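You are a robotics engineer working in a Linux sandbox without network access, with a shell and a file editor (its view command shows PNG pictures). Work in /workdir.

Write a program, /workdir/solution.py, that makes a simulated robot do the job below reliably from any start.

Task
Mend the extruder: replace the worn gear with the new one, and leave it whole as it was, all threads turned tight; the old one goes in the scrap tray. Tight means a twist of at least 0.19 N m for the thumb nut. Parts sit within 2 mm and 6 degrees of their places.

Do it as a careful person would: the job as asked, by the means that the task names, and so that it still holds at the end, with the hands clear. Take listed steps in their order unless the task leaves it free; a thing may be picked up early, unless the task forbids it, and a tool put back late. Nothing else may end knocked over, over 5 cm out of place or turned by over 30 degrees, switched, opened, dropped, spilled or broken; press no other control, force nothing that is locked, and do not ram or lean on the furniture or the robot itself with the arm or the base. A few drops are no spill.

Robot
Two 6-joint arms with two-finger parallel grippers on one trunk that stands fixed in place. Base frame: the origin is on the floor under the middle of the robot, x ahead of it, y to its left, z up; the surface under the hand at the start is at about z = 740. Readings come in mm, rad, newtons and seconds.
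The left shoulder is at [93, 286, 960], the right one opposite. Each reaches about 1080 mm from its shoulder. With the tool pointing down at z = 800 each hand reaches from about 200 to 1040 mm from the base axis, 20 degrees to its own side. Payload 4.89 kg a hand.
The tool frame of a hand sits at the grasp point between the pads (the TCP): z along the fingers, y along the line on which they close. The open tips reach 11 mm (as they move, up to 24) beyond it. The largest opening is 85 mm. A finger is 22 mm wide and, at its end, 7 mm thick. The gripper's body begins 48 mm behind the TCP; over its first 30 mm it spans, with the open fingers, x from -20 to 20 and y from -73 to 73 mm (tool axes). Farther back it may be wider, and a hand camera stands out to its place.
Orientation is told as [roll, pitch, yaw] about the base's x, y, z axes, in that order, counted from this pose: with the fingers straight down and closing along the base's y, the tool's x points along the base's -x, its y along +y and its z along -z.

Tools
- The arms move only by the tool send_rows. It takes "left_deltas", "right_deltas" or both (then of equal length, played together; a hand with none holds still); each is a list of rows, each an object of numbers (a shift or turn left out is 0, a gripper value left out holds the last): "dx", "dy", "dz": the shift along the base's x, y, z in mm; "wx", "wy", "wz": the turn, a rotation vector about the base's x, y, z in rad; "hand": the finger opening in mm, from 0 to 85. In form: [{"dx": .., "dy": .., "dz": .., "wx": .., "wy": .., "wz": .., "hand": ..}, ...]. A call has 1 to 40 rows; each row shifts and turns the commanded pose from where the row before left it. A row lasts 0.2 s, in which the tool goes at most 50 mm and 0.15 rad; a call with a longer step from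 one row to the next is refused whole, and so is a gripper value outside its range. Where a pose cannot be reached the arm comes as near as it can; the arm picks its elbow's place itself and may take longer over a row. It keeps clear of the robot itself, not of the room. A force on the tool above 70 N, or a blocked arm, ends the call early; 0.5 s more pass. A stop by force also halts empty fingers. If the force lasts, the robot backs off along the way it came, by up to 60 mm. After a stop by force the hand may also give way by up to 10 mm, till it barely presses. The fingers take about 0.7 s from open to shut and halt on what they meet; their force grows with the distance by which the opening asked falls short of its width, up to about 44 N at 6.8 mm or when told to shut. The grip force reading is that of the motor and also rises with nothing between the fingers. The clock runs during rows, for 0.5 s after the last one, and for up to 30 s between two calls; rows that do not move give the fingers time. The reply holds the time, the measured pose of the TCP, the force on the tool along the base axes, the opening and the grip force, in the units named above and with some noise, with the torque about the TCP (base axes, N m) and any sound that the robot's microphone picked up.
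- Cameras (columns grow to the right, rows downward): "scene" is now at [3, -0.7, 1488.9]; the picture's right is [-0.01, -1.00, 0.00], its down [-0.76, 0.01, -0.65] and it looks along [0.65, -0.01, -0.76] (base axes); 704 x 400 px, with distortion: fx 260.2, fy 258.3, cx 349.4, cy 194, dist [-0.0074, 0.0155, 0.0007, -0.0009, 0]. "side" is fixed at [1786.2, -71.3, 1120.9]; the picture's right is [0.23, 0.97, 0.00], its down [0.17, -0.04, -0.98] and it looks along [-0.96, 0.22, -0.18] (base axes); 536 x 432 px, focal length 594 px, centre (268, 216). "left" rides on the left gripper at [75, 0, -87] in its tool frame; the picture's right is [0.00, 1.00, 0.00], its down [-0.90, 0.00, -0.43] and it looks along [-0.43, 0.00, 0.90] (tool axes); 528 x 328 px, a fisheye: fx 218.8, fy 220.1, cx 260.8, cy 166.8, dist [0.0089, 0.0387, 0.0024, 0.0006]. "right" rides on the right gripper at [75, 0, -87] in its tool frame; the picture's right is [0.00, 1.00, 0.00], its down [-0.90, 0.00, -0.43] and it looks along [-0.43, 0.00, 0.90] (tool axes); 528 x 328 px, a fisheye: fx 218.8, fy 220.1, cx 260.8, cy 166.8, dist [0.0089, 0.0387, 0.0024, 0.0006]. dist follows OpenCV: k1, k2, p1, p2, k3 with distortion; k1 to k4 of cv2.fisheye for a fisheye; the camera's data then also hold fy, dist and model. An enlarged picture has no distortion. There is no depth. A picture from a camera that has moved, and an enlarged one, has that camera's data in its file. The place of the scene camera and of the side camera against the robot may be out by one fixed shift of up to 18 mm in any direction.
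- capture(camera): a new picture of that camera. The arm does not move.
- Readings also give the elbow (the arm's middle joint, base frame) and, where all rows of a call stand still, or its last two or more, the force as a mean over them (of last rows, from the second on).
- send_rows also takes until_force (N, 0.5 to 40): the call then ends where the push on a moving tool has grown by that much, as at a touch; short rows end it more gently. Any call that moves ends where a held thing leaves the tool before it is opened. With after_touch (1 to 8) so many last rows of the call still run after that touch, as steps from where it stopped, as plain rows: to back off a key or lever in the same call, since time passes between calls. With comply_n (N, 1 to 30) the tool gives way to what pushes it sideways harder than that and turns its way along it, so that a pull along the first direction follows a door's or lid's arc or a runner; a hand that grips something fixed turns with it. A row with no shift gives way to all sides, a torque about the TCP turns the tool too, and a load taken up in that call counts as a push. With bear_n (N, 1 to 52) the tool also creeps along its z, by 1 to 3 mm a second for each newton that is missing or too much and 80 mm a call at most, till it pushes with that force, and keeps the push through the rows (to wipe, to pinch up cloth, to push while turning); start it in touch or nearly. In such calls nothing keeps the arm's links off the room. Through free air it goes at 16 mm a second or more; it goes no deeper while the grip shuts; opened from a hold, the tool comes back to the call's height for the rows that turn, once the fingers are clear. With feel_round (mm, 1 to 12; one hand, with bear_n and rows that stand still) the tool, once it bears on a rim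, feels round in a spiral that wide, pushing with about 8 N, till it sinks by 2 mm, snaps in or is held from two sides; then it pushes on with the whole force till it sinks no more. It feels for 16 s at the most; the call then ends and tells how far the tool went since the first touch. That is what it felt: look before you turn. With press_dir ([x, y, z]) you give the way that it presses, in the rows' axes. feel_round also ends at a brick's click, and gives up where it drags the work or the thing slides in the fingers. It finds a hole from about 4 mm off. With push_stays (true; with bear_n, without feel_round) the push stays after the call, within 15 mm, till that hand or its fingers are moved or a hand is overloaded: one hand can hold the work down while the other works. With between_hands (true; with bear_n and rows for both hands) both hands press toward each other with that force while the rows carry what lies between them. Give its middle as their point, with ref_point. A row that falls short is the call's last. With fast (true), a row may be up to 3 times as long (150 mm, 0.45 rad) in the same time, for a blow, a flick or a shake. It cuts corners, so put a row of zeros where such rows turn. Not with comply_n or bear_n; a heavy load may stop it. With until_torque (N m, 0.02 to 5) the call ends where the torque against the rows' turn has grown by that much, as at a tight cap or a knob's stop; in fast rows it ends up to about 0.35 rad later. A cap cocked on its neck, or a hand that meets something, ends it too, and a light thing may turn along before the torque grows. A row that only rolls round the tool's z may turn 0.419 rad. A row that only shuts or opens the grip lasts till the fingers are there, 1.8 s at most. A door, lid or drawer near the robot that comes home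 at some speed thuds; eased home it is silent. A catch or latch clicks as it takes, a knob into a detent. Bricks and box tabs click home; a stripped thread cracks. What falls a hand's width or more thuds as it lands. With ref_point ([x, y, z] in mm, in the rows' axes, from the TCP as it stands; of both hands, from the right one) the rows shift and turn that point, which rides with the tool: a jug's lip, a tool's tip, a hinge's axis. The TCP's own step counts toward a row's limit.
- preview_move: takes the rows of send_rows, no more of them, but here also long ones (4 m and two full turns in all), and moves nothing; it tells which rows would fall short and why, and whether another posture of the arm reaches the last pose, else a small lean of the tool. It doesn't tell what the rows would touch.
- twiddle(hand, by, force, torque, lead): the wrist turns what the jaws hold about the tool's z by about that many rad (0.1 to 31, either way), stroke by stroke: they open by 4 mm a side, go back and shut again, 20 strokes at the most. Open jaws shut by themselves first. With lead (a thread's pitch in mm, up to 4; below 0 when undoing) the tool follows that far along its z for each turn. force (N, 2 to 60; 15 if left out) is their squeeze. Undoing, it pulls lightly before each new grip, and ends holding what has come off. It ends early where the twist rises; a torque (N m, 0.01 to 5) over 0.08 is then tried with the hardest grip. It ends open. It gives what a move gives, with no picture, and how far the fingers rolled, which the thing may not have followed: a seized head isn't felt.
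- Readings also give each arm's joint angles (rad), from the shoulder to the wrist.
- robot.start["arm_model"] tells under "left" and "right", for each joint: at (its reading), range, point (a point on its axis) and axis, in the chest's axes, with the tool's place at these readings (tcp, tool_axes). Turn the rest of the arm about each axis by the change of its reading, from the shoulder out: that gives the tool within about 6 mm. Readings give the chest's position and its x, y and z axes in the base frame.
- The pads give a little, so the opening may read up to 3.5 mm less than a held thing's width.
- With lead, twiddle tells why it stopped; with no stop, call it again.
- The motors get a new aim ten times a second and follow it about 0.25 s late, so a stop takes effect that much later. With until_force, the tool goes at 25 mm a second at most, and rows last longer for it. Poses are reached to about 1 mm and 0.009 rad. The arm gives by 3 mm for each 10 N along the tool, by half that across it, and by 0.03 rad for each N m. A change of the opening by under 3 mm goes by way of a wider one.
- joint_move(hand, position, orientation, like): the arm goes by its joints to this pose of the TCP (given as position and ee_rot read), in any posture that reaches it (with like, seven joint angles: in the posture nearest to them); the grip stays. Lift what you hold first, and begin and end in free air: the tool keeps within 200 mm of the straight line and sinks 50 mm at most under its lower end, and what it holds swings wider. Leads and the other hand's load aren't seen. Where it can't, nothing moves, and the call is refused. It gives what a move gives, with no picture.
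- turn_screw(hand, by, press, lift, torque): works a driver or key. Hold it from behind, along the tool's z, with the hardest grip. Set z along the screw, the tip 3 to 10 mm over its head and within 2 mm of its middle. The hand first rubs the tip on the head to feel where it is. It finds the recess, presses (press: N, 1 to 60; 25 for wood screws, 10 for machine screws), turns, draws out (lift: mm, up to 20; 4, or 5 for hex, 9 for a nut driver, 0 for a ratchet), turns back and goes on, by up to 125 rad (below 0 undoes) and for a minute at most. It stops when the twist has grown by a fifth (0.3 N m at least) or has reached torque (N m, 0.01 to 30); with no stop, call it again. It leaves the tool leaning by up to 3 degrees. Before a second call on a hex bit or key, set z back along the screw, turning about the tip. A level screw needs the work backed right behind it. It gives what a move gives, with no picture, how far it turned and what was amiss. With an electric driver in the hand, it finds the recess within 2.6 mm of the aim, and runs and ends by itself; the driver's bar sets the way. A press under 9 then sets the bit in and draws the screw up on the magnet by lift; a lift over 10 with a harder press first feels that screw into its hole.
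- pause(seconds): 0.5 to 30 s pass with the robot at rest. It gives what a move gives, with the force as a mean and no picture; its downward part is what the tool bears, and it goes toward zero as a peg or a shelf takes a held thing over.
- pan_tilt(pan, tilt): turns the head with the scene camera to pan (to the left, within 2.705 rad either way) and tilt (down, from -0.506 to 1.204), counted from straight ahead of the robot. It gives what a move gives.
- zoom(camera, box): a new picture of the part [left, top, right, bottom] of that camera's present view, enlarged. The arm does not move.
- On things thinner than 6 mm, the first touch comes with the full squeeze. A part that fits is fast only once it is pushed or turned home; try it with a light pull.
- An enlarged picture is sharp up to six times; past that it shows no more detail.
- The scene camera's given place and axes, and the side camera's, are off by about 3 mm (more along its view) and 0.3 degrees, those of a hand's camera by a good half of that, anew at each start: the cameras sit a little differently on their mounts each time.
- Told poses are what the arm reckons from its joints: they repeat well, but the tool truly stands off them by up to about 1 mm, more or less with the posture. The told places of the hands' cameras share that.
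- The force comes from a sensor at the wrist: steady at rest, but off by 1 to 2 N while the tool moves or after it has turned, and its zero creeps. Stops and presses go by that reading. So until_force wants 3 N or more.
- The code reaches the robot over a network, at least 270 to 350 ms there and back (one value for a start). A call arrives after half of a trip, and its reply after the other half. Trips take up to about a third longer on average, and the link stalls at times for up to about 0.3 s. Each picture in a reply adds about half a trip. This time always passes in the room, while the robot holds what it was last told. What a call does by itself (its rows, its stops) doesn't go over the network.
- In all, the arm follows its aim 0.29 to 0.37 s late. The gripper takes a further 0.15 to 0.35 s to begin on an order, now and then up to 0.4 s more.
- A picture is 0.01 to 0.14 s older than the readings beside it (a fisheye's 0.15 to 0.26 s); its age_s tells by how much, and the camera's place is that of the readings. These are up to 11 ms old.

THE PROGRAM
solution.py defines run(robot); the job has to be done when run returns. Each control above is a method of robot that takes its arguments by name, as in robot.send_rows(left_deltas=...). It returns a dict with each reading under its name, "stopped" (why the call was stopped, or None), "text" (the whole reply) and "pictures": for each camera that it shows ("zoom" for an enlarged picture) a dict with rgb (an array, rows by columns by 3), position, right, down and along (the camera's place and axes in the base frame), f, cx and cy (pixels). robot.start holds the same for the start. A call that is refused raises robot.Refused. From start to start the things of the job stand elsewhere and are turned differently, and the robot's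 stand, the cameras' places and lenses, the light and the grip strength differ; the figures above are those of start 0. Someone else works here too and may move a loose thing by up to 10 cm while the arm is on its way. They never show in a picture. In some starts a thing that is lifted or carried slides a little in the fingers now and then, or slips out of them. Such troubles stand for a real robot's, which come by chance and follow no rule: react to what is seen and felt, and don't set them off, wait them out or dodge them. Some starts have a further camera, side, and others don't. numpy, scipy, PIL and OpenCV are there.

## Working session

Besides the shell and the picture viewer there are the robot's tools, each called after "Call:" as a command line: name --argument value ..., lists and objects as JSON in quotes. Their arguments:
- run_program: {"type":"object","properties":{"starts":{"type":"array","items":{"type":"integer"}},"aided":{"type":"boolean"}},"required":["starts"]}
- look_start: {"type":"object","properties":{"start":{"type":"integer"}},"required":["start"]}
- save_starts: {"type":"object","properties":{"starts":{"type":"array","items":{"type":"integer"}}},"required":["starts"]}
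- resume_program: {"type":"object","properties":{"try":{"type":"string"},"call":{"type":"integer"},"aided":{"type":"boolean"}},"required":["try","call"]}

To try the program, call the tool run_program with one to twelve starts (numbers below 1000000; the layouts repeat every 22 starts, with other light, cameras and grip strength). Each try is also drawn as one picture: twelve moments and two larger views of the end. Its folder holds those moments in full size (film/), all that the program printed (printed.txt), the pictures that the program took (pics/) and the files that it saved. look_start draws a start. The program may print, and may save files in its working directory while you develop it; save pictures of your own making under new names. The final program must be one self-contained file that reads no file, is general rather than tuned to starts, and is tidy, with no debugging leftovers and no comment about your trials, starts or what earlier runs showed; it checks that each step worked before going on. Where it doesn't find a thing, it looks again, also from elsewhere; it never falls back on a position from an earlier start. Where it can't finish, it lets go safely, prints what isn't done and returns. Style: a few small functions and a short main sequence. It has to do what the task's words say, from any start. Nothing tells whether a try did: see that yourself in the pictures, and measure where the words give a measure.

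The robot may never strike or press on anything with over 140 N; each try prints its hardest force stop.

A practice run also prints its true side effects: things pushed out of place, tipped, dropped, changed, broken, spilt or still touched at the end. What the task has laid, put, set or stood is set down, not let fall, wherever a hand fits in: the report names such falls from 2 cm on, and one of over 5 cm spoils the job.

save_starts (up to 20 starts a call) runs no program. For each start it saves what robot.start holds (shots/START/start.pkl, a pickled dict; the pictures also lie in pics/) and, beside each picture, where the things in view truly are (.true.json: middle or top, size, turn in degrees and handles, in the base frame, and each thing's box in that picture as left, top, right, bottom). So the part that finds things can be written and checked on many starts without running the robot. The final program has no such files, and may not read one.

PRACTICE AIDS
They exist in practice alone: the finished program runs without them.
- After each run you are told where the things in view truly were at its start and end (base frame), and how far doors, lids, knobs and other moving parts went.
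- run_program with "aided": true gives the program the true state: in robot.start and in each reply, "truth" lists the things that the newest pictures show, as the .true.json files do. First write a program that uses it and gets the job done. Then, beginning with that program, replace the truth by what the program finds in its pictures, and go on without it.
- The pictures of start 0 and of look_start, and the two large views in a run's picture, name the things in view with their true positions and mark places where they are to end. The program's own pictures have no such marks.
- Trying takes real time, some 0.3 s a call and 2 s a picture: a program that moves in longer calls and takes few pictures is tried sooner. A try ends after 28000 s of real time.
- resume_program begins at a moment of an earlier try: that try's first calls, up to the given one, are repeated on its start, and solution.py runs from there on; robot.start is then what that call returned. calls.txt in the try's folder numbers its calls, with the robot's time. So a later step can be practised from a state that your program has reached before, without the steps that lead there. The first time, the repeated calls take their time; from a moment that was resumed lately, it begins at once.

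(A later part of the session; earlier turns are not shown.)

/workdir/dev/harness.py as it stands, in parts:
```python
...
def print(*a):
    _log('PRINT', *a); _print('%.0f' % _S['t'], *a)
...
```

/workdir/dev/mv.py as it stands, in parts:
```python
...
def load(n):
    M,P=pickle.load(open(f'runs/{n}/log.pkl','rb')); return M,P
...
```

```bash
cd /workdir; sed -n 331,800p dev/p3_job.py
```

```text
def squeeze(hand, width, by, *aims, tied=True):
    """Ask the fingers for that much less than the width, and go on to the aims."""
    hand.move(*aims, opening=width - by, tied=tied)
    if abs(hand.read("grip_width") - width) > 2.5:
        raise Mishap("the fingers did not close on it")


def grasp(job, part):
    """Grip the part, after a last look from just above it."""
    hand = job.hand
    width = part.width if part.upright() else 2 * part.shape.radius
    opening = width + (9 if part.lying() else 13)
    grip = choose_grip(job, part, opening)
    before, in_place = part.pose, part.seated()
    hand.move(opening=opening)
    hand.travel(raised(grip_aim(hand, part, *grip), CLEAR + 5 * part.lying()))
    if not recognise(job, part, ground_of(part), 8) or part.pose[:3, 2] @ before[:3, 2] < 0.95:
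        raise Mishap("it is no longer where it was")
    if in_place and part.seated():
        part.seat = nudged(part.seat, np.r_[part.pose[:3, 3] - part.seat[:3, 3], 0, 0, 0])
    aim = grip_aim(hand, part, *grip)
    if apart(aim, hand.aim) > 0.4:
        hand.move(raised(aim, hand.aim[2] - aim[2]))
    if hand.move(aim, step=3, until_force=6):
        if hand.aim[2] > aim[2] + 3:
            raise Mishap("the fingers met something beside it")
        hand.move(raised(hand.aim, 1))
    squeeze(hand, width, 8, tied=part.over_seat())
    hand.load, hand.gripped_at = np.linalg.inv(hand.pose) @ part.pose, aim
    hand.load[1, 3] = 0


def release(hand, part):
    """Let go of the part and rise from it."""
    part.pose, hand.load = hand.pose @ hand.load, None
    hand.move(opening=hand.read("grip_width") + 12)
    hand.move(raised(hand.aim, CLEAR), step=10)


def check_load(hand, part):
    """Look at the held part, and note how it now sits in the fingers."""
    expected = hand.pose @ hand.load
    picture = hand.look(expected[:3, 3], part.shape.radius + 8)
    pose, quality = match(picture, part.shape, [expected], 6, RESTING)
    if quality < GOOD_MATCH or apart(pose[:, 3], expected[:, 3]) > 4:
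        raise Mishap("it has slid in the fingers")
    hand.load = np.linalg.inv(hand.pose) @ pose


def set_down(job, part, aim):
    """Lower the held part from above the aim until it rests, and let go."""
    hand = job.hand
    hand.travel(raised(aim, 14))
    if not hand.move(raised(aim, -12), step=2, until_force=4):
        raise Mishap("nothing bears it there")
    release(hand, part)


def park(job, part):
    """Stand the held part on a clear spot of the bench."""
    hand = job.hand
    place = clear_spot(job, part.shape.radius + 10) - part.shape.foot * UP
    aims = placing_aims(hand, hand.load, place, ALL_ROUND)
    set_down(job, part, easiest(job, aims, lambda aim: crowding(job, aim, part.width + 12)))


def tip_up(job, part):
    """Set the held part down with the hand leaning far over, so that it makes a quarter turn."""
    hand, lean = job.hand, 1.0
    place = clear_spot(job, 40)
    height = BENCH - part.shape.lowest(pose_of([0, 0, 0], 0, lean) @ hand.load)
    aims = [np.r_[place[:2], height, hand.wound(place, yaw), lean, 0] for yaw in ALL_ROUND]
    set_down(job, part, easiest(job, aims, lambda aim: crowding(job, aim, 40)
                                - apart(to_base(pose_at(aim), 242 * UP), job.extruder[:, 3]) / 100))


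def put_aside(job, part):
    (park if job.hand.load[2, 2] > 0.8 else tip_up)(job, part)


def insert(job, part, above=0.0):
    """Lower the held part over its studs or shaft, to at most that far above its seat."""
    hand = job.hand
    hand.travel(raised(easiest(job, seating_aims(hand, part, hand.load)), CLEAR + 6 * (part.shape is GEAR)))
    check_load(hand, part)
    aim = easiest(job, seating_aims(hand, part, hand.load))
    hand.move(raised(aim, hand.aim[2] - aim[2]))
    hand.move(raised(aim, -2), step=2, until_force=5)
    if hand.aim[2] > aim[2] + above + 2.5:
        hand.feel_in()
    if hand.aim[2] > aim[2] + above + 2.5:
        raise Mishap("it does not go down into its place")
    return aim


def spin(hand, nut, seated, turns, force):
    """Turn the gripped nut along its thread, stroke by stroke; turns over 0 undo it. seated is
    the hand's aim with the nut right down."""
    def aim_at(yaw, lift):
        return np.r_[raised(seated, np.clip(lift, 0.3, PITCH * THREAD_TURNS + 0.3))[:3], yaw, seated[4:]]

    yaws = hand.bearing(seated) + np.sign(turns) * np.linspace(-2.9, 2.9, 59)
    yaws = [yaw for yaw in yaws if hand.reaches(raised(aim_at(yaw, 0), 10))]
    yaw, lift, left = hand.aim[3], hand.aim[2] - seated[2], 2 * np.pi * turns
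    while abs(left) > 0.05:
        if np.sign(turns) * (yaws[-1] - yaw) < 0.1:
            yaw = yaws[0]
            hand.move(aim_at(yaw, lift), opening=nut.width + 9)
        stroke = min(yaws[-1] - yaw, left, key=abs)
        yaw, lift, left = yaw + stroke, lift + PITCH * stroke / (2 * np.pi), left - stroke
        squeeze(hand, nut.width, force, aim_at(yaw, lift))


def unscrew(hand, nut):
    """Turn the gripped nut until a light pull lifts it."""
    lift = nut.pose[2, 3] - nut.seat[2, 3]
    seated = raised(hand.aim, -lift)
    for turns in (max(THREAD_TURNS + 0.3 - lift / PITCH, 1), 1, 1, 1):
        spin(hand, nut, seated, turns, 8)
        aim = hand.aim.copy()
        if not hand.move(raised(aim, 4), step=1, tied=True, until_force=5):
            return
        hand.move(aim, tied=True)
    raise Mishap("it does not come off its stud")


def wrench(hand, nut, seated):
    """Turn the nut on in small steps with the hardest grip. Returns the twist that it bore."""
    aim = np.r_[seated[:3], hand.bearing(seated) + 0.5, seated[4:]]
    hand.move(aim, opening=nut.width + 9, rests=3)
    idle = peak = hand.read("moment")[2]
    squeeze(hand, nut.width, 12)
    for _ in range(10):
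        aim[3] -= 0.1
        hand.move(aim, tied=True)
        peak = max(peak, hand.read("moment")[2])
        if peak - idle > TIGHT + 0.1:
            break
    hand.move(hand.aim, opening=nut.width + 9, rests=3)
    return peak - max(idle, hand.read("moment")[2])


def screw_on(hand, nut, seated):
    """Run the gripped nut down with a light grip, then turn it tight."""
    turns = (hand.aim[2] - seated[2]) / PITCH + 0.8
    for _ in range(4):
        spin(hand, nut, seated, -turns, 3.3)
        twist = wrench(hand, nut, seated)
        nut.tight = twist > TIGHT + 0.04
        if nut.tight:
            return
        turns = 1.5 if twist < TIGHT / 2 else 0
    raise Mishap("it does not turn tight")


# ---------------------------------------------------------------- the steps

def take_off(job, part):
    """Take a nut or the cover off the extruder and put it aside. Returns whether that is done."""
    if not EXTRUDER.contains(to_local(job.extruder, at_height(part.pose[:, 3], BENCH + 20)), 15):
        return True
    grasp(job, part)
    if part.shape is NUT and part.over_seat():
        unscrew(job.hand, part)
    put_aside(job, part)
    return False


def scrap(job, part):
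    """Put the part into the scrap tray. Returns whether it is there."""
    hand = job.hand
    if not part.over_seat():
        locate(job, job.tray)
        if in_tray(job, part.pose[:3, 3]):
            return True
        locate(job, part)
    grasp(job, part)
    locate(job, job.tray)
    middle = job.tray.pose[:3, 3]
    aims = []
    for twist, lean in [(0, lean) for lean in LEANS] + [(2.8, 0.75), (2.8, 0.95)]:
        held = pose_of([0, 0, 0], hand.bearing(middle) + twist, lean) @ hand.load
        aims.append(np.r_[middle[:2] - held[:2, 3], BENCH + 4 - part.shape.lowest(held),
                          hand.bearing(middle) + twist, lean, 0])
    aim = easiest(job, aims, lambda aim: crowding(job, aim, part.width + 12))
    hand.travel(raised(aim, 40))
    if not recognise(job, job.tray, ground_of(job.tray), 10) or apart(job.tray.pose[:, 3], middle) > 12:
        raise Mishap("the tray is no longer where it was")
    set_down(job, part, aim)
    return False


def put_on(job, part):
    """Bring the part to its seat; a nut is screwed tight. Returns whether that is done."""
    hand, is_nut = job.hand, part.shape is NUT
    if part.seated() and part.tight == is_nut:
        return True
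    grasp(job, part)
    if not part.upright():
        tip_up(job, part)
        return False
    if is_nut and part.over_seat():
        screw_on(hand, part, easiest(job, seating_aims(hand, part, hand.load)))
    elif is_nut:
        screw_on(hand, part, insert(job, part, PITCH * THREAD_TURNS))
    else:
        insert(job, part)
    release(hand, part)
    return False


def free_hand(job, part):
    """After a mishap: leave a nut on its thread, set down whatever else is held, and rise."""
    hand = job.hand
    for way in (put_aside, put_aside, lambda *both: set_down(*both, hand.gripped_at)):
        hand.move(opening=hand.opening)
        if hand.load is None:
            break
        part.pose = hand.pose @ hand.load
        threaded = part.shape is NUT and part.over_seat() and part.pose[2, 3] < part.seat[2, 3] + 9
        if threaded or hand.read("grip_width") < hand.opening + 2:
            break
        with suppress(Mishap):
            way(job, part)
    if hand.load is not None:
        release(hand, part)
    hand.travel(hand.overhead(hand.aim))


def see_to(job, step, part):
    """Look at the part and work on it, until the step reports that it is done."""
    for _ in range(10):
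        try:
            locate(job, part)
            if step(job, part):
                return
        except (Mishap, job.robot.Refused) as mishap:
            print(f"{part.name}: {mishap}")
            free_hand(job, part)
        except Unfinished:
            free_hand(job, part)
            raise
    raise Unfinished("a step went wrong too often")


def run(robot):
    job = Job(robot)
    near_nut, far_nut, cover, worn_gear, new_gear = job.parts
    steps = [(take_off, near_nut), (take_off, far_nut), (take_off, cover), (scrap, worn_gear),
             (put_on, new_gear), (put_on, cover), (put_on, far_nut), (put_on, near_nut),
             (scrap, worn_gear)]
    try:
        find_extruder(job)
        choose_hand(job)
        measure_seats(job, 40)
        calibrate_camera(job)
        measure_seats(job, 8)
        while steps:
            see_to(job, *steps[0])
            steps.pop(0)
        print("The extruder is mended.")
    except (Unfinished, Mishap, robot.Refused) as reason:
        undone = ", ".join(f"{step.__name__.replace('_', ' ')} the {part.name}" for step, part in steps)
        print(f"Stopped, because {reason}. Not done: {undone}.")
    if job.hand:
        job.hand.retire()
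```

```bash
cd /workdir; cat dev/harness.py; cat dev/lg.py; cat dev/mv.py; cat dev/py; cat dev/ed.py; ls runs/016_start4 runs/016_start4/film | head -40
```

```text
# ================================================================ DEV HARNESS (not for the final file)
import pickle as _pk, traceback as _tb, json as _js
np.set_printoptions(precision=2, suppress=True, linewidth=200)
_S = dict(t=0.0, n=0, truth=None, job=None, robot=None)
_LOG, _M, _PL = [], [], []
def _log(*a): _LOG.append('%7.1f ' % _S['t'] + ' '.join(str(x) for x in a))
_print = print
def print(*a):
    _log('PRINT', *a); _print('%.0f' % _S['t'], *a)
def _d(p): return '%s tilt %.1f/%.0f yaw %.1f' % (p[:3, 3], np.degrees(np.arccos(np.clip(p[2, 2], -1, 1))), np.degrees(heading(p[:3, 2])), np.degrees(heading(p[:3, 0])))
def _sn(shape): return [k for k, v in globals().items() if v is shape][0]
def _near(p):
    T = [t for t in (_S['truth'] or []) if 'centre' in t and t['name'] in ('thumb nut', 'new gear', 'worn gear', 'extruder cover', 'scrap tray')]
    if not T: return ''
    t = min(T, key=lambda t: np.linalg.norm(np.array(t['centre']) - p))
    return 'TRUE %s %s yaw %s tilt %s' % (t['name'], t['centre'], t['yaw'], t.get('tilt'))
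def _pack(pic):
    p = {k: v for k, v in pic.items() if k not in ('rgb', 'shades')}
    p['jpg'] = cv2.imencode('.jpg', pic['rgb'], [cv2.IMWRITE_JPEG_QUALITY, 96])[1].tobytes()
    return p
class _Spy:
    def __init__(s, robot): s._r = robot; s.start = robot.start; s.Refused = robot.Refused
    def __getattr__(s, name):
        def call(**k):
            r = getattr(s._r, name)(**k); _S['n'] += 1
            _S['t'] = r.get('time', _S['t'])
            if r.get('truth'): _S['truth'] = r['truth']
            h = 'right' if 'right_deltas' in k else 'left' if 'left_deltas' in k or not _S['job'].hand else _S['job'].hand.side
            rows = k.get(h + '_deltas', [])
            o = ' '.join('%s=%s' % (a, b) for a, b in k.items() if 'deltas' not in a)
            if name in ('send_rows', 'pause'):
                x = [l for l in r['text'].split('\n') if not l.startswith(('left', 'right', 'chest', 'head', 'time')) and l.strip() and l.strip() != (r['stopped'] or '').strip()]
                _log('  #%d' % _S['n'], 'n%d' % len(rows), ('h%.1f' % rows[0]['hand']) if rows and 'hand' in rows[0] else '', o, r[h + '_position'], r[h + '_ee_rot'], 'F', r[h + '_force'], 'Mz', r[h + '_moment'][2], 'w', r[h + '_grip_width'], 'g', r[h + '_grasp_force'], 'STOP ' + r['stopped'][:110] if r['stopped'] else '', '| ' + ' | '.join(x)[:300] if x else '')
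            else: _log('  #%d' % _S['n'], name, o)
            return r
        return call
def _wrap(name):
    f = globals()[name]
    def g(*a, **k):
        _log('>', name, *[x.name for x in a if isinstance(x, Part)], *[x.__name__ for x in a if callable(x)])
        r = f(*a, **k)
        if r is not None: _log('<', name, np.array(r) if isinstance(r, tuple) else r)
        if name == 'recognise' and r: _log('  POSE', a[1].name, _d(a[1].pose), 'seat', None if a[1].seat is None else a[1].pose[:3, 3] - a[1].seat[:3, 3], _near(a[1].pose[:3, 3]))
        if name in ('grasp', 'check_load'): _log('  LOAD', a[1].name, _d(_S['job'].hand.load))
        if name == 'calibrate_camera': _log('  CAM', a[0].hand.camera['position'], a[0].head_error)
        return r
    g.__name__ = name; globals()[name] = g
for _n in 'find_extruder measure_seats calibrate_camera recognise locate clear_spot choose_grip grasp release check_load set_down park tip_up insert spin unscrew wrench screw_on free_hand see_to'.split():
    if _n in globals(): _wrap(_n)
_match = match
def match(picture, shape, poses, reach, freedom):
    pose, q = _match(picture, shape, poses, reach, freedom)
    _log('  M%d' % len(_M), _sn(shape), 'q %.2f' % q, _d(pose), _near(pose[:3, 3]))
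    h = _S['job'].hand
    _M.append(dict(pic=_pack(picture), shape=_sn(shape), poses=poses, reach=reach, freedom=freedom, pose=pose, q=q, t=_S['t'], truth=_S['truth'], hand=h and h.pose, load=h and h.load, by=_tb.extract_stack()[-2].name))
    return pose, q
_plan_init = Plan.__init__
def _pi(s, picture, centre, reach):
    _plan_init(s, picture, centre, reach); _log('  P%d' % len(_PL)); _PL.append(dict(pic=_pack(picture), centre=centre, reach=reach, t=_S['t']))
Plan.__init__ = _pi
_job_init = Job.__init__
def _ji(s, robot): _job_init(s, robot); _S['job'] = s
Job.__init__ = _ji
_run = run
def run(robot):
    try: _run(_Spy(robot))
    except Exception: print(_tb.format_exc()[-900:])
    finally:
        open('log.txt', 'w').write('\n'.join(_LOG) + '\n'); _pk.dump((_M, _PL), open('log.pkl', 'wb'))
"""lg.py run from_pattern to_pattern [filter]"""
import sys,re
L=open('runs/'+sys.argv[1]+'/log.txt').read().split('\n')
def idx(p,a=0):
    try: t=float(p); return next((i for i in range(a,len(L)) if L[i][:7].strip() and float(L[i][:7])>=t),len(L))
    except ValueError: return next((i for i in range(a,len(L)) if re.search(p,L[i])),len(L))
a=idx(sys.argv[2]); b=idx(sys.argv[3],a+1); f=sys.argv[4] if len(sys.argv)>4 else ''
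for l in L[a:b]:
    if re.search(r'zoom cam|capture cam|[<>] recognise|> (clear_spot|choose_grip|locate|spin|release|check_load|set_down)',l) or not re.search(f,l): continue
    l=re.sub(r'\s+',' ',l).replace(', ',' ').replace('thumb ','').replace('until_force','uf').replace('tilt 0.0/','t0/').replace('[ ','[').replace(' ]',']').replace('extruder ','')
    l=re.sub(r't0/\S+ ','',l); l=re.sub(r'STOP stopped in row \d+ \(\w+ hand\): the force on the tool changed.*','TOUCH',l)
    l=re.sub(r'\[(-?0\.0(?:0\d)?) (-?0\.0(?:0\d)?) (\S+)\] F',r'y\3 F',l); l=re.sub(r'F \[(\S+) (\S+) (\S+)\]',lambda m:'F %d %d %d'%tuple(round(float(x)) for x in m.groups()),l)
    l=re.sub(r' Mz \S+','',l); l=re.sub(r'seat \[[^\]]*\d\d\.[^\]]*\]','',l)
    if re.match(r' ?\S+ M\d+',l): l=l.split('TRUE')[0]
    print(l[:230])
import sys,pickle,time,glob; sys.path.insert(0,'dev')
from sol import *
from PIL import Image
np.set_printoptions(precision=2,suppress=True,linewidth=200)
def load(n):
    M,P=pickle.load(open(f'runs/{n}/log.pkl','rb')); return M,P
def pic(m):
    p=dict(m['pic']); p['rgb']=cv2.imdecode(np.frombuffer(p.pop('jpg'),'u1'),1); return p
def draw(pic,shape,pose,txt=''):
    im=pic['rgb'].copy()
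    if pose is not None:
        for u,v in project(pic,shape.edges(pose,pic['position'])[0])[::2]: cv2.circle(im,(int(u*16),int(v*16)),14,(0,255,255),-1,cv2.LINE_AA,4)
    cv2.putText(im,txt,(4,24),0,.8,(0,0,0),4); cv2.putText(im,txt,(4,24),0,.8,(255,255,0),2)
    return im
def sheet(ims,fn='pics/a.png',nc=4,size=400):
    ims=[cv2.resize(m,(size,size*m.shape[0]//m.shape[1]),interpolation=cv2.INTER_AREA) for m in ims]
    h=max(m.shape[0] for m in ims)
    W=np.zeros((-(-len(ims)//nc)*h,min(nc,len(ims))*size,3),'u1')
    for i,m in enumerate(ims): W[i//nc*h:i//nc*h+m.shape[0],i%nc*size:i%nc*size+size]=m
    Image.fromarray(W).save(fn)
def desc(p): return f"{p[:3,3]} tilt {np.degrees(np.arccos(min(1,p[2,2]))):.1f}/{np.degrees(heading(p[:3,2])):.0f} yaw {np.degrees(heading(p[:3,0])):.1f}"
def plan(m,txt=''):
    p=pic(m); P=Plan(p,m['centre'],m['reach'])
    im=sample(p['rgb'],project(p,P.grid),cv2.BORDER_CONSTANT)
    im[P.bench>0]=np.minimum(im[P.bench>0]*[.6,.8,1.2],255)
    im=im[::-1].copy(); cv2.putText(im,txt,(4,18),0,.6,(0,255,255),2); return im
if __name__=='__main__':
    ims=[]
    for a in sys.argv[1:]:
        if 'start' in a: M,P=load(a); n=a.split('start')[1]
        elif a[0]=='P': ims.append(plan(P[int(a[1:])],n+' '+a))
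        elif a[0]=='R': ims.append(draw(pic(P[int(a[1:])]),None,None,n+' '+a))
        else: m=M[int(a)]; ims.append(draw(pic(m),globals()[m['shape']],m['pose'],f"{n} M{a} {m['q']:.2f}"))
    sheet(ims)
#!/bin/bash
cd /workdir; python -c "import sys; sys.path.insert(0,'dev'); from mv import *; exec(sys.stdin.read())" "$@"
import re
class F:
    def __init__(s,n): s.n='/workdir/dev/'+{1:'p1_vision.py',2:'p2_hand.py',3:'p3_job.py'}.get(n,n); s.s=open(s.n).read()
    def rep(s,a,b):
        assert s.s.count(a)==1,(s.s.count(a),a); s.s=s.s.replace(a,b); s.save()
    def fn(s,name,new):
        m=re.search(r'^( *)def %s\(.*?\n(?=\n+\1(?:def |class |@|# --|[A-Z_]+ =)|\n\n+\S|\Z)'%name,s.s,re.S|re.M); assert m,name
        if new: s.s=s.s[:m.start()]+new.strip('\n')+'\n'+s.s[m.end():]
        else: s.s=s.s[:m.start()].rstrip('\n')+'\n'+s.s[m.end():]
        s.save()
    def save(s): open(s.n,'w').write(s.s)
runs/016_start4:
calls.txt
film
film.png
log.pkl
log.txt
pics
printed.txt
solution.py

runs/016_start4/film:
00_0s.png
01_37s.png
02_73s.png
03_118s.png
04_176s.png
05_236s.png
06_277s.png
07_332s.png
08_429s.png
09_562s.png
10_630s.png
11_706s.png
```

```bash
cd /workdir; cat runs/016_start4/printed.txt | head -20; grep -n -E "see_to|Mishap|LOAD|wrench" runs/016_start4/log.txt | cut -c1-220 | head -80
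```

```text
302 new gear: stopped in row 11 (left hand): the held thing left the tool; the commanded pose is now the measured one
397 cover: it has slid in the fingers
427 cover: it has slid in the fingers
699 The extruder is mended.
29:   25.2 > see_to near thumb nut take_off
49:   37.4   LOAD near thumb nut [ -0.51   0.   -19.2 ] tilt 0.2/-45 yaw -26.6
86:  122.8 > see_to far thumb nut take_off
107:  136.7   LOAD far thumb nut [ -0.27   0.   -20.1 ] tilt 0.3/90 yaw 2.3
144:  222.2 > see_to cover take_off
164:  235.4   LOAD cover [ -0.06   0.   -20.1 ] tilt 0.3/37 yaw -0.1
183:  248.5 > see_to worn gear scrap
203:  262.3   LOAD worn gear [ -0.13   0.   -25.  ] tilt 0.4/-135 yaw -73.4
238:  280.1 > see_to new gear put_on
262:  298.3   LOAD new gear [  4.82   0.   -18.01] tilt 89.9/180 yaw 123.7
312:  331.4   LOAD new gear [  4.18   0.   -19.12] tilt 102.8/178 yaw -3.2
345:  362.6   LOAD new gear [  0.35   0.   -25.  ] tilt 0.1/-90 yaw -57.0
351:  366.9   LOAD new gear [ -0.66  -0.01 -25.  ] tilt 0.1/-98 yaw -65.9
365:  377.7 > see_to cover put_on
387:  392.0   LOAD cover [  0.24   0.   -19.6 ] tilt 0.2/-45 yaw 0.2
430:  422.3   LOAD cover [  0.54   0.   -19.8 ] tilt 0.4/90 yaw -0.1
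472:  451.7   LOAD cover [ -0.39   0.   -19.  ] tilt 0.4/90 yaw 0.4
478:  456.3   LOAD cover [ -0.61   0.01 -19.  ] tilt 0.4/90 yaw 0.2
492:  466.5 > see_to far thumb nut put_on
514:  481.0   LOAD far thumb nut [  0.42   0.   -19.2 ] tilt 0.1/-180 yaw -41.7
520:  485.6   LOAD far thumb nut [  0.38  -0.04 -19.2 ] tilt 0.1/-175 yaw -45.1
543:  568.5 > wrench far thumb nut
550:  579.8 < wrench 0.33
561:  584.9 > see_to near thumb nut put_on
583:  598.7   LOAD near thumb nut [ -0.26   0.   -18.9 ] tilt 0.1/-90 yaw -32.3
589:  603.0   LOAD near thumb nut [ -0.25   0.08 -18.9 ] tilt 0.2/-129 yaw -49.9
610:  681.0 > wrench near thumb nut
616:  691.2 < wrench 0.27999999999999997
627:  696.0 > see_to worn gear scrap
```

```bash
cd /workdir; python dev/lg.py 016_start4 "see_to new" "see_to far"
```

```text
 280.1 > see_to new gear put_on
 280.1 P5
 284.8 #111 n6 [726.0 90.9 867.9] y-0.276 F 0 0 0 w 28.1 g 0.1 
 284.8 M22 GEAR q 0.63 [732.39 92.64 749.56] tilt 91.4/37 yaw -135.3 
 284.8 POSE new gear [732.38 92.69 749.7] tilt 90.0/37 yaw -142.7  TRUE new gear [733.0 92.0 750.0] yaw 128.0 tilt 90
 284.8 > grasp new gear
 284.8 P6
 284.8 < choose_grip [-2.49 0. 4.]
 287.5 #114 n1 h28.4 [726.1 90.8 867.7] y-0.276 F 0 0 0 w 28.1 g 0.0 
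 292.9 #115 n22 [736.4 95.9 792.7] y-2.487 F 1 6 2 w 28.1 g 0.0 
 292.9 M23 GEAR q 0.83 [733.05 92.95 750.25] tilt 90.2/38 yaw -60.4 
 292.9 POSE new gear [732.76 92.84 749.7] tilt 90.0/37 yaw 30.9  TRUE new gear [733.0 92.0 750.0] yaw 128.0 tilt 90
 296.6 #117 n9 uf=6 [736.6 95.8 767.6] y-2.487 F 0 0 0 w 28.1 g 0.0 
 298.3 #118 n1 h11.4 [736.6 95.8 767.7] y-2.487 F 0 0 0 w 19.4 g 28.2 
 298.3 LOAD new gear [4.82 0. -18.01] tilt 89.9/180 yaw 123.7
 298.3 > tip_up new gear
 298.3 P7
 298.3 < clear_spot [671.88 272.94 740.]
 301.9 #120 n40 [732.2 104.7 869.0] [0.001 0.05 -2.246] F 0 0 0 w 11.2 g 0.0 STOP stopped in row 11 (left hand): the held thing left the tool; the commanded pose is now the measured one | heard: thud
 301.9 PRINT new gear: stopped in row 11 (left hand): the held thing left the tool; the commanded pose is now the measured one
 301.9 > free_hand new gear
 303.1 #121 n1 h11.4 [732.3 104.7 869.0] [0.002 0.051 -2.248] F 0 -1 -1 w 11.2 g 0.1 
 304.7 #122 n1 h23.2 [732.3 104.7 869.0] [0.002 0.051 -2.248] F 0 0 0 w 23.0 g 0.0 
 306.3 #123 n3 [732.9 104.8 889.1] [0.002 0.051 -2.248] F 0 0 -1 w 23.0 g 0.0 
 307.9 #124 n3 [733.0 104.8 888.9] [0.002 0.051 -2.248] F 0 0 -1 w 23.0 g 0.0 
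 307.9 M24 GEAR q 0.46 [701.53 77.21 851.52] tilt 89.3/132 yaw -179.4 
 307.9 M25 GEAR q 0.48 [667.4 76.37 746.07] tilt 96.7/-40 yaw 139.7 
 307.9 P8
 314.1 #127 n17 [749.5 181.1 867.7] y-0.156 F -1 -7 -2 w 23.0 g 0.0 
 314.1 M26 GEAR q 0.52 [752.65 179.38 749.15] tilt 102.7/-146 yaw 28.4 
 318.4 #129 n12 [729.8 101.8 867.8] y1.238 F -2 -11 -4 w 23.0 g 0.0 
 318.4 M27 GEAR q 0.47 [725.24 112.93 848.14] tilt 90.9/172 yaw -1.6 
 318.4 M28 GEAR q 0.58 [752.62 180.09 749.26] tilt 102.9/-145 yaw 33.8 
 318.4 POSE new gear [752.62 180.09 749.26] tilt 102.9/-145 yaw 33.8  TRUE new gear [753.0 180.0 750.0] yaw -141.0 tilt 104
 318.4 > grasp new gear
 318.4 P9
 318.4 < choose_grip [0.62 0. 4.]
 321.6 #132 n1 h28.4 [729.8 101.9 867.8] y1.238 F -1 -11 -4 w 28.1 g 0.1 
 324.8 #133 n11 [748.9 178.6 792.2] y0.619 F -1 -10 -3 w 28.1 g 0.1 
 324.8 M29 GEAR q 0.67 [752.62 179.84 749.27] tilt 102.7/-147 yaw 31.7 
 324.8 POSE new gear [752.62 179.84 749.27] tilt 102.7/-147 yaw 31.7  TRUE new gear [753.0 180.0 750.0] yaw -141.0 tilt 104
 326.8 #135 n1 [748.8 177.7 792.4] y0.619 F -1 -9 -3 w 28.1 g 0.1 
 329.6 #136 n9 uf=6 [749.1 177.5 768.2] y0.619 F 0 0 0 w 28.1 g 0.0 
 331.4 #137 n1 h11.4 [749.2 177.5 768.4] y0.619 F 0 0 0 w 20.2 g 29.6 
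 331.4 LOAD new gear [4.18 0. -19.12] tilt 102.8/178 yaw -3.2
 331.4 > tip_up new gear
 331.4 P10
 331.4 < clear_spot [783.88 344.94 740.]
 338.8 #139 n29 [783.6 345.5 780.2] [0.007 0.997 1.926] F 1 -2 0 w 20.2 g 29.1 
 341.8 #140 n13 uf=4 [784.4 345.5 765.7] [-0.007 0.998 1.913] F 0 1 0 w 20.2 g 29.5 TOUCH
 343.4 #141 n1 h32.2 [784.4 345.4 765.7] [-0.007 0.998 1.913] F 0 0 0 w 32.8 g 0.1 
 344.9 #142 n3 [784.0 345.4 785.2] [-0.007 0.998 1.913] F 0 0 0 w 32.8 g 0.0 
 351.7 #143 n29 [788.3 333.8 868.3] y0.063 F -1 4 0 w 32.8 g 0.0 
 351.7 M30 GEAR q 0.77 [784.06 344.18 748.73] tilt 0.9/-23 yaw -21.8 
 351.7 POSE new gear [784.07 344.12 749.] yaw -43.3  TRUE new gear [784.0 344.0 749.0] yaw 115.0 tilt 0
 351.7 > grasp new gear
 351.7 P11
 351.7 < choose_grip [0.17 0. 0.]
 355.2 #146 n1 h29.0 [788.3 333.8 868.3] y0.065 F -1 4 -1 w 28.8 g 0.1 
 357.6 #147 n7 [783.6 343.4 793.8] y0.175 F -1 4 0 w 28.8 g 0.0 
 357.6 M31 GEAR q 0.84 [783.95 344.12 749.06] tilt 1.0/-2 yaw -21.6 
 357.6 POSE new gear [784.1 344.13 749.] yaw -46.9  TRUE new gear [784.0 344.0 749.0] yaw 115.0 tilt 0
 360.8 #149 n7 uf=6 [783.8 343.6 774.5] y0.175 F 0 0 0 w 28.8 g 0.0 
 362.6 #150 n1 h8.0 [783.8 343.8 774.0] y0.176 F 0 0 0 w 15.5 g 27.4 
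 362.6 LOAD new gear [0.35 0. -25.] tilt 0.1/-90 yaw -57.0
 362.6 > insert new gear
 366.9 #151 n17 [865.1 145.2 838.2] y0.779 F 0 -2 -1 w 15.5 g 27.5 
 366.9 M32 GEAR q 0.68 [864.58 144.67 813.2] tilt 0.2/2 yaw -21.3 
 366.9 LOAD new gear [-0.66 -0.01 -25.] tilt 0.1/-98 yaw -65.9
 368.8 #153 n1 [866.1 145.0 837.9] y0.779 F 0 -2 -1 w 15.5 g 26.7 
 372.9 #154 n15 uf=5 [866.0 145.0 813.4] y0.779 F 0 -1 0 w 15.5 g 27.7 TOUCH
 372.9 < insert [866.31 145.47 812. 0.78 0. -0.]
 374.4 #155 n1 h27.5 [866.0 145.0 813.4] y0.787 F 0 0 0 w 27.7 g 0.1 
 376.0 #156 n3 [866.3 145.2 832.7] y0.787 F 0 0 0 w 27.7 g 0.1 
 377.7 #157 n3 [865.8 145.5 867.9] y0.787 F 0 0 0 w 27.7 g 0.1 
 377.7 M33 GEAR q 0.74 [866.07 145.42 787.08] tilt 1.1/-112 yaw 2.7 
 377.7 POSE new gear [866.04 145.31 787.] yaw -1.6 seat [0.16 0.37 0.] TRUE new gear [866.0 145.0 787.0] yaw 149.0 tilt 0
 377.7 > see_to cover put_on
 381.4 #159 n9 [599.7 187.2 867.7] y-0.178 F 1 3 1 w 27.7 g 0.0 
 381.4 M34 COVER q 1.05 [599.7 186.64 744.98] tilt 0.4/130 yaw 170.0 
 381.4 POSE cover [599.53 186.69 745.5] yaw -10.0  TRUE cover [600.0 187.0 745.0] yaw 170.0 tilt 0
 381.4 > grasp cover
 381.4 P12
 381.4 < choose_grip [-0.17 0. 0.]
 384.8 #162 n1 h51.0 [599.9 187.1 867.6] y-0.176 F 1 3 1 w 50.8 g 0.1 
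 386.5 #163 n4 [599.5 186.9 785.4] y-0.176 F 1 4 1 w 50.8 g 0.1 
 386.5 M35 COVER q 1.07 [599.39 186.58 745.67] tilt 0.2/-15 yaw 170.1 
 386.5 POSE cover [599.47 186.56 745.5] yaw -9.9  TRUE cover [600.0 187.0 745.0] yaw 170.0 tilt 0
 389.6 #165 n7 uf=6 [599.3 187.2 765.0] y-0.176 F 0 0 0 w 50.8 g 0.0 
 392.0 #166 n1 h30.0 [599.3 187.2 765.1] y-0.176 F 0 0 0 w 38.2 g 37.2 
 392.0 LOAD cover [0.24 0. -19.6] tilt 0.2/-45 yaw 0.2
 392.0 > insert cover
 396.6 #167 n18 [865.7 144.8 843.5] y-0.791 F 0 3 0 w 38.2 g 37.2 
 396.6 M36 COVER q 0.55 [863.43 147.35 823.9] tilt 0.1/-162 yaw -45.5 
 396.6 PRINT cover: it has slid in the fingers
 396.6 > free_hand cover
 398.3 #169 n1 h30.0 [865.7 144.8 843.6] y-0.791 F 0 3 0 w 38.2 g 37.1 
 398.3 > park cover
 398.3 P13
 398.3 < clear_spot [599.88 186.94 740.]
 402.9 #171 n15 [598.9 187.2 779.4] y-0.176 F 0 0 -1 w 38.2 g 37.5 
 405.2 #172 n14 uf=4 [600.0 186.5 769.5] y-0.176 F 0 0 0 w 38.2 g 37.3 TOUCH
 406.9 #173 n1 h50.2 [600.0 186.6 769.5] y-0.176 F 0 0 1 w 50.4 g 0.1 
 408.4 #174 n3 [599.7 186.6 789.4] y-0.176 F 0 0 0 w 50.4 g 0.2 
 409.6 #175 n1 h50.2 [599.6 186.6 789.5] y-0.176 F 0 0 0 w 50.4 g 0.0 
 411.4 #176 n4 [599.3 186.8 868.4] y-0.176 F 0 0 0 w 50.4 g 0.0 
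 411.4 M37 COVER q 0.97 [600.53 186.65 745.12] tilt 0.2/-121 yaw 169.8 
 411.4 POSE cover [600.4 186.66 745.5] yaw -10.2  TRUE cover [601.0 186.0 745.0] yaw 170.0 tilt 0
 411.4 > grasp cover
 411.4 P14
 411.4 < choose_grip [-0.18 0. 0.]
 413.9 #179 n1 h51.0 [599.4 186.8 868.3] y-0.176 F 0 0 0 w 50.4 g 0.1 
 415.7 #180 n4 [600.5 186.6 784.8] y-0.176 F 0 0 0 w 50.4 g 0.1 
 415.7 M38 COVER q 1.03 [600.69 186.35 745.58] tilt 0.3/72 yaw 169.8 
 415.7 POSE cover [600.74 186.36 745.5] yaw -10.2  TRUE cover [601.0 186.0 745.0] yaw 170.0 tilt 0
 417.7 #182 n1 [600.4 186.6 785.0] y-0.176 F 0 0 0 w 50.4 g 0.1 
 420.1 #183 n7 uf=6 [600.2 186.4 765.2] y-0.176 F 0 0 0 w 50.4 g 0.1 
 422.3 #184 n1 h30.0 [600.2 186.4 765.3] y-0.176 F 0 0 0 w 38.2 g 37.8 
 422.3 LOAD cover [0.54 0. -19.8] tilt 0.4/90 yaw -0.1
 422.3 > insert cover
 426.8 #185 n18 [865.4 145.8 843.8] y-0.785 F 1 2 0 w 38.2 g 37.3 
 426.8 M39 COVER q 0.49 [864.43 147.37 824.] tilt 0.2/0 yaw -44.6 
 426.8 PRINT cover: it has slid in the fingers
 426.8 > free_hand cover
 428.6 #187 n1 h30.0 [865.4 145.8 843.9] y-0.785 F 0 2 0 w 38.2 g 37.2 
 428.6 > park cover
 428.6 P15
 428.6 < clear_spot [599.88 186.94 740.]
 433.1 #189 n15 [599.5 187.0 779.2] y-0.176 F 0 0 0 w 38.2 g 36.9 
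 435.4 #190 n13 uf=4 [600.0 187.2 770.3] y-0.176 F 0 0 0 w 38.2 g 37.3 TOUCH
 437.0 #191 n1 h50.2 [600.1 187.2 770.3] y-0.176 F 0 0 0 w 50.4 g 0.0 
 438.6 #192 n3 [599.9 187.2 790.2] y-0.176 F 0 0 0 w 50.4 g 0.1 
 439.8 #193 n1 h50.2 [599.9 187.2 790.2] y-0.176 F 0 0 0 w 50.4 g 0.1 
 441.6 #194 n4 [599.8 187.4 868.3] y-0.176 F 0 0 0 w 50.4 g 0.1 
 441.6 M40 COVER q 0.94 [600.62 187.13 745.] tilt 0.4/101 yaw 169.7 
 441.6 POSE cover [600.47 187.18 745.5] yaw -10.2  TRUE cover [601.0 187.0 745.0] yaw 170.0 tilt 0
 441.6 > grasp cover
 441.6 P16
 441.6 < choose_grip [-0.18 0. 0.]
 444.1 #197 n1 h51.0 [599.8 187.4 868.2] y-0.176 F 0 0 0 w 50.4 g 0.2 
 445.9 #198 n4 [600.8 187.1 785.0] y-0.176 F 0 0 0 w 50.4 g 0.1 
 445.9 M41 COVER q 1.04 [600.49 187.04 745.62] tilt 0.2/71 yaw 169.8 
 445.9 POSE cover [600.55 187.04 745.5] yaw -10.2  TRUE cover [601.0 187.0 745.0] yaw 170.0 tilt 0
 449.1 #200 n7 uf=6 [600.9 186.8 764.5] y-0.176 F 0 0 0 w 50.4 g 0.1 
 451.7 #201 n1 h30.0 [600.9 186.8 764.5] y-0.185 F 0 0 0 w 38.2 g 37.1 
 451.7 LOAD cover [-0.39 0. -19.] tilt 0.4/90 yaw 0.4
 451.7 > insert cover
 456.3 #202 n18 [865.9 144.6 843.3] y-0.799 F 0 2 0 w 38.2 g 37.6 
 456.3 M42 COVER q 1.07 [865.6 145.06 824.3] tilt 0.3/107 yaw -45.6 
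 456.3 LOAD cover [-0.61 0.01 -19.] tilt 0.4/90 yaw 0.2
 458.2 #204 n1 [865.8 144.7 843.4] [0.011 0.003 -0.789] F 0 2 0 w 38.2 g 38.1 
 461.7 #205 n11 uf=5 [866.1 144.9 823.8] [0.011 0.002 -0.791] F 0 0 1 w 38.2 g 37.4 TOUCH
 461.7 < insert [866.26 144.47 823.5 -0.79 -0. 0.01]
 463.3 #206 n1 h50.2 [866.1 145.0 823.8] y-0.789 F 0 0 0 w 50.4 g 0.0 
 465.0 #207 n3 [866.0 144.8 843.1] y-0.789 F 0 0 -1 w 50.4 g 0.0 
 466.5 #208 n3 [865.9 144.7 868.2] y-0.789 F 0 0 0 w 50.4 g 0.1 
 466.5 M43 COVER q 0.83 [865.55 145.2 805.5] tilt 1.4/-18 yaw 135.0 
 466.5 POSE cover [865.94 144.86 804.5] yaw -45.0 seat [0. -0.14 -0.] TRUE cover [866.0 145.0 804.0] yaw 135.0 tilt 0
```

View /workdir/runs/016_start4/film.png

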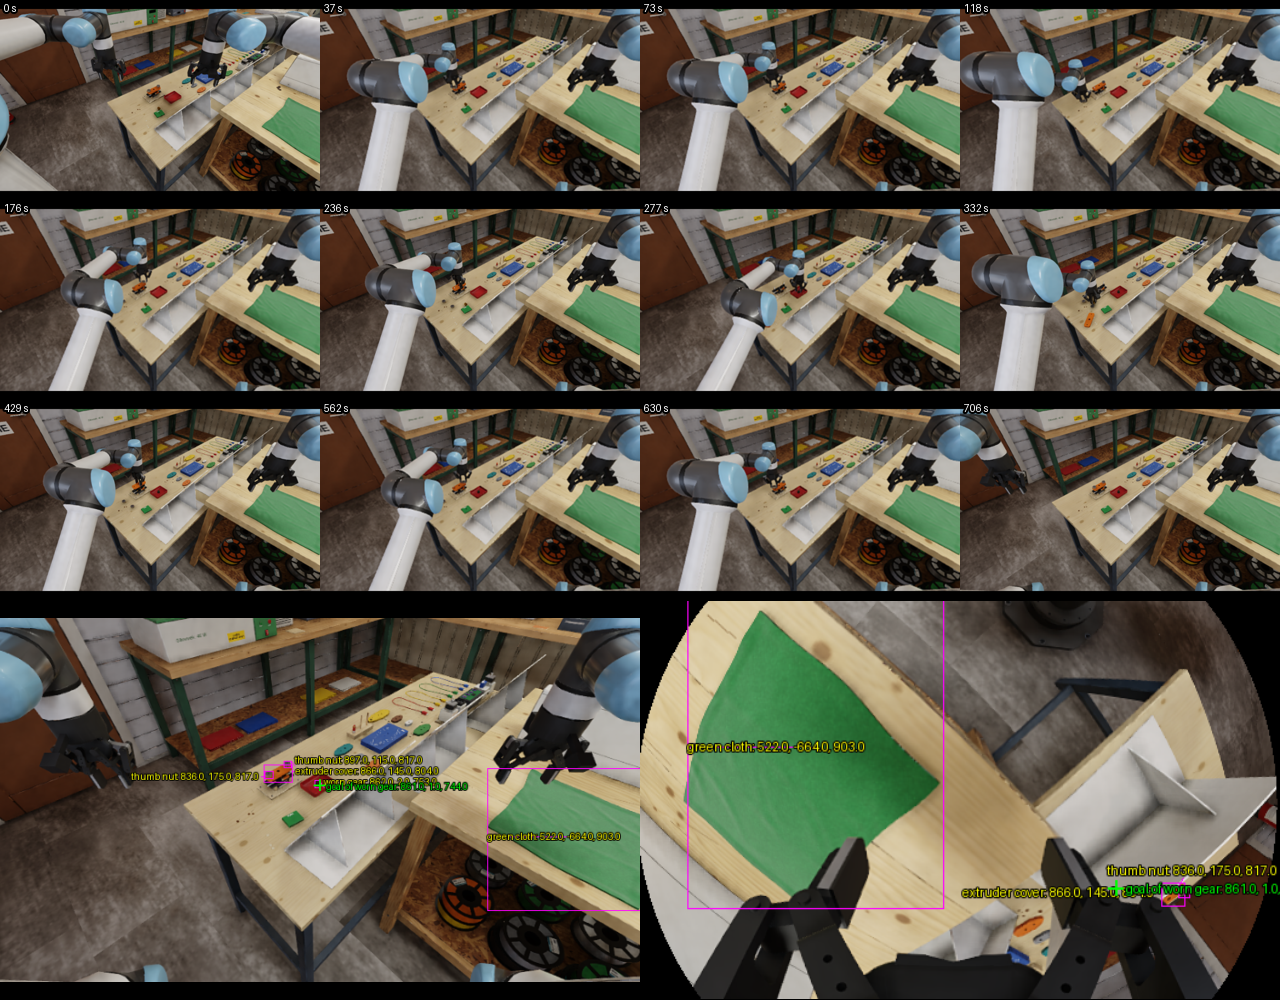

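```bash
cd /workdir; python dev/mv.py 016_start4 36 39 42 32 24 26 28 29; dev/py <<E
M,P=load('016_start4')
for i in (32,36,39,42):
    m=M[i]; print(i, m['hand'][:3,3], [ (t['name'],t['centre'],t['yaw'],t.get('tilt')) for t in m['truth'] if t['name'] in ('extruder cover','new gear')])
E
```

```text
32 [865.1 145.2 838.2] [('new gear', [865.0, 145.0, 812.0], 149.0, 0), ('extruder cover', [600.0, 187.0, 745.0], 170.0, 0)]
36 [865.7 144.8 843.5] [('new gear', [866.0, 145.0, 787.0], 149.0, 0), ('extruder cover', [866.0, 144.0, 820.0], 135.0, 0)]
39 [865.4 145.8 843.8] [('new gear', [866.0, 145.0, 787.0], 149.0, 0), ('extruder cover', [866.0, 146.0, 819.0], 135.0, 0)]
42 [865.9 144.6 843.3] [('new gear', [866.0, 145.0, 787.0], 149.0, 0), ('extruder cover', [866.0, 145.0, 824.0], 135.0, 0)]
```

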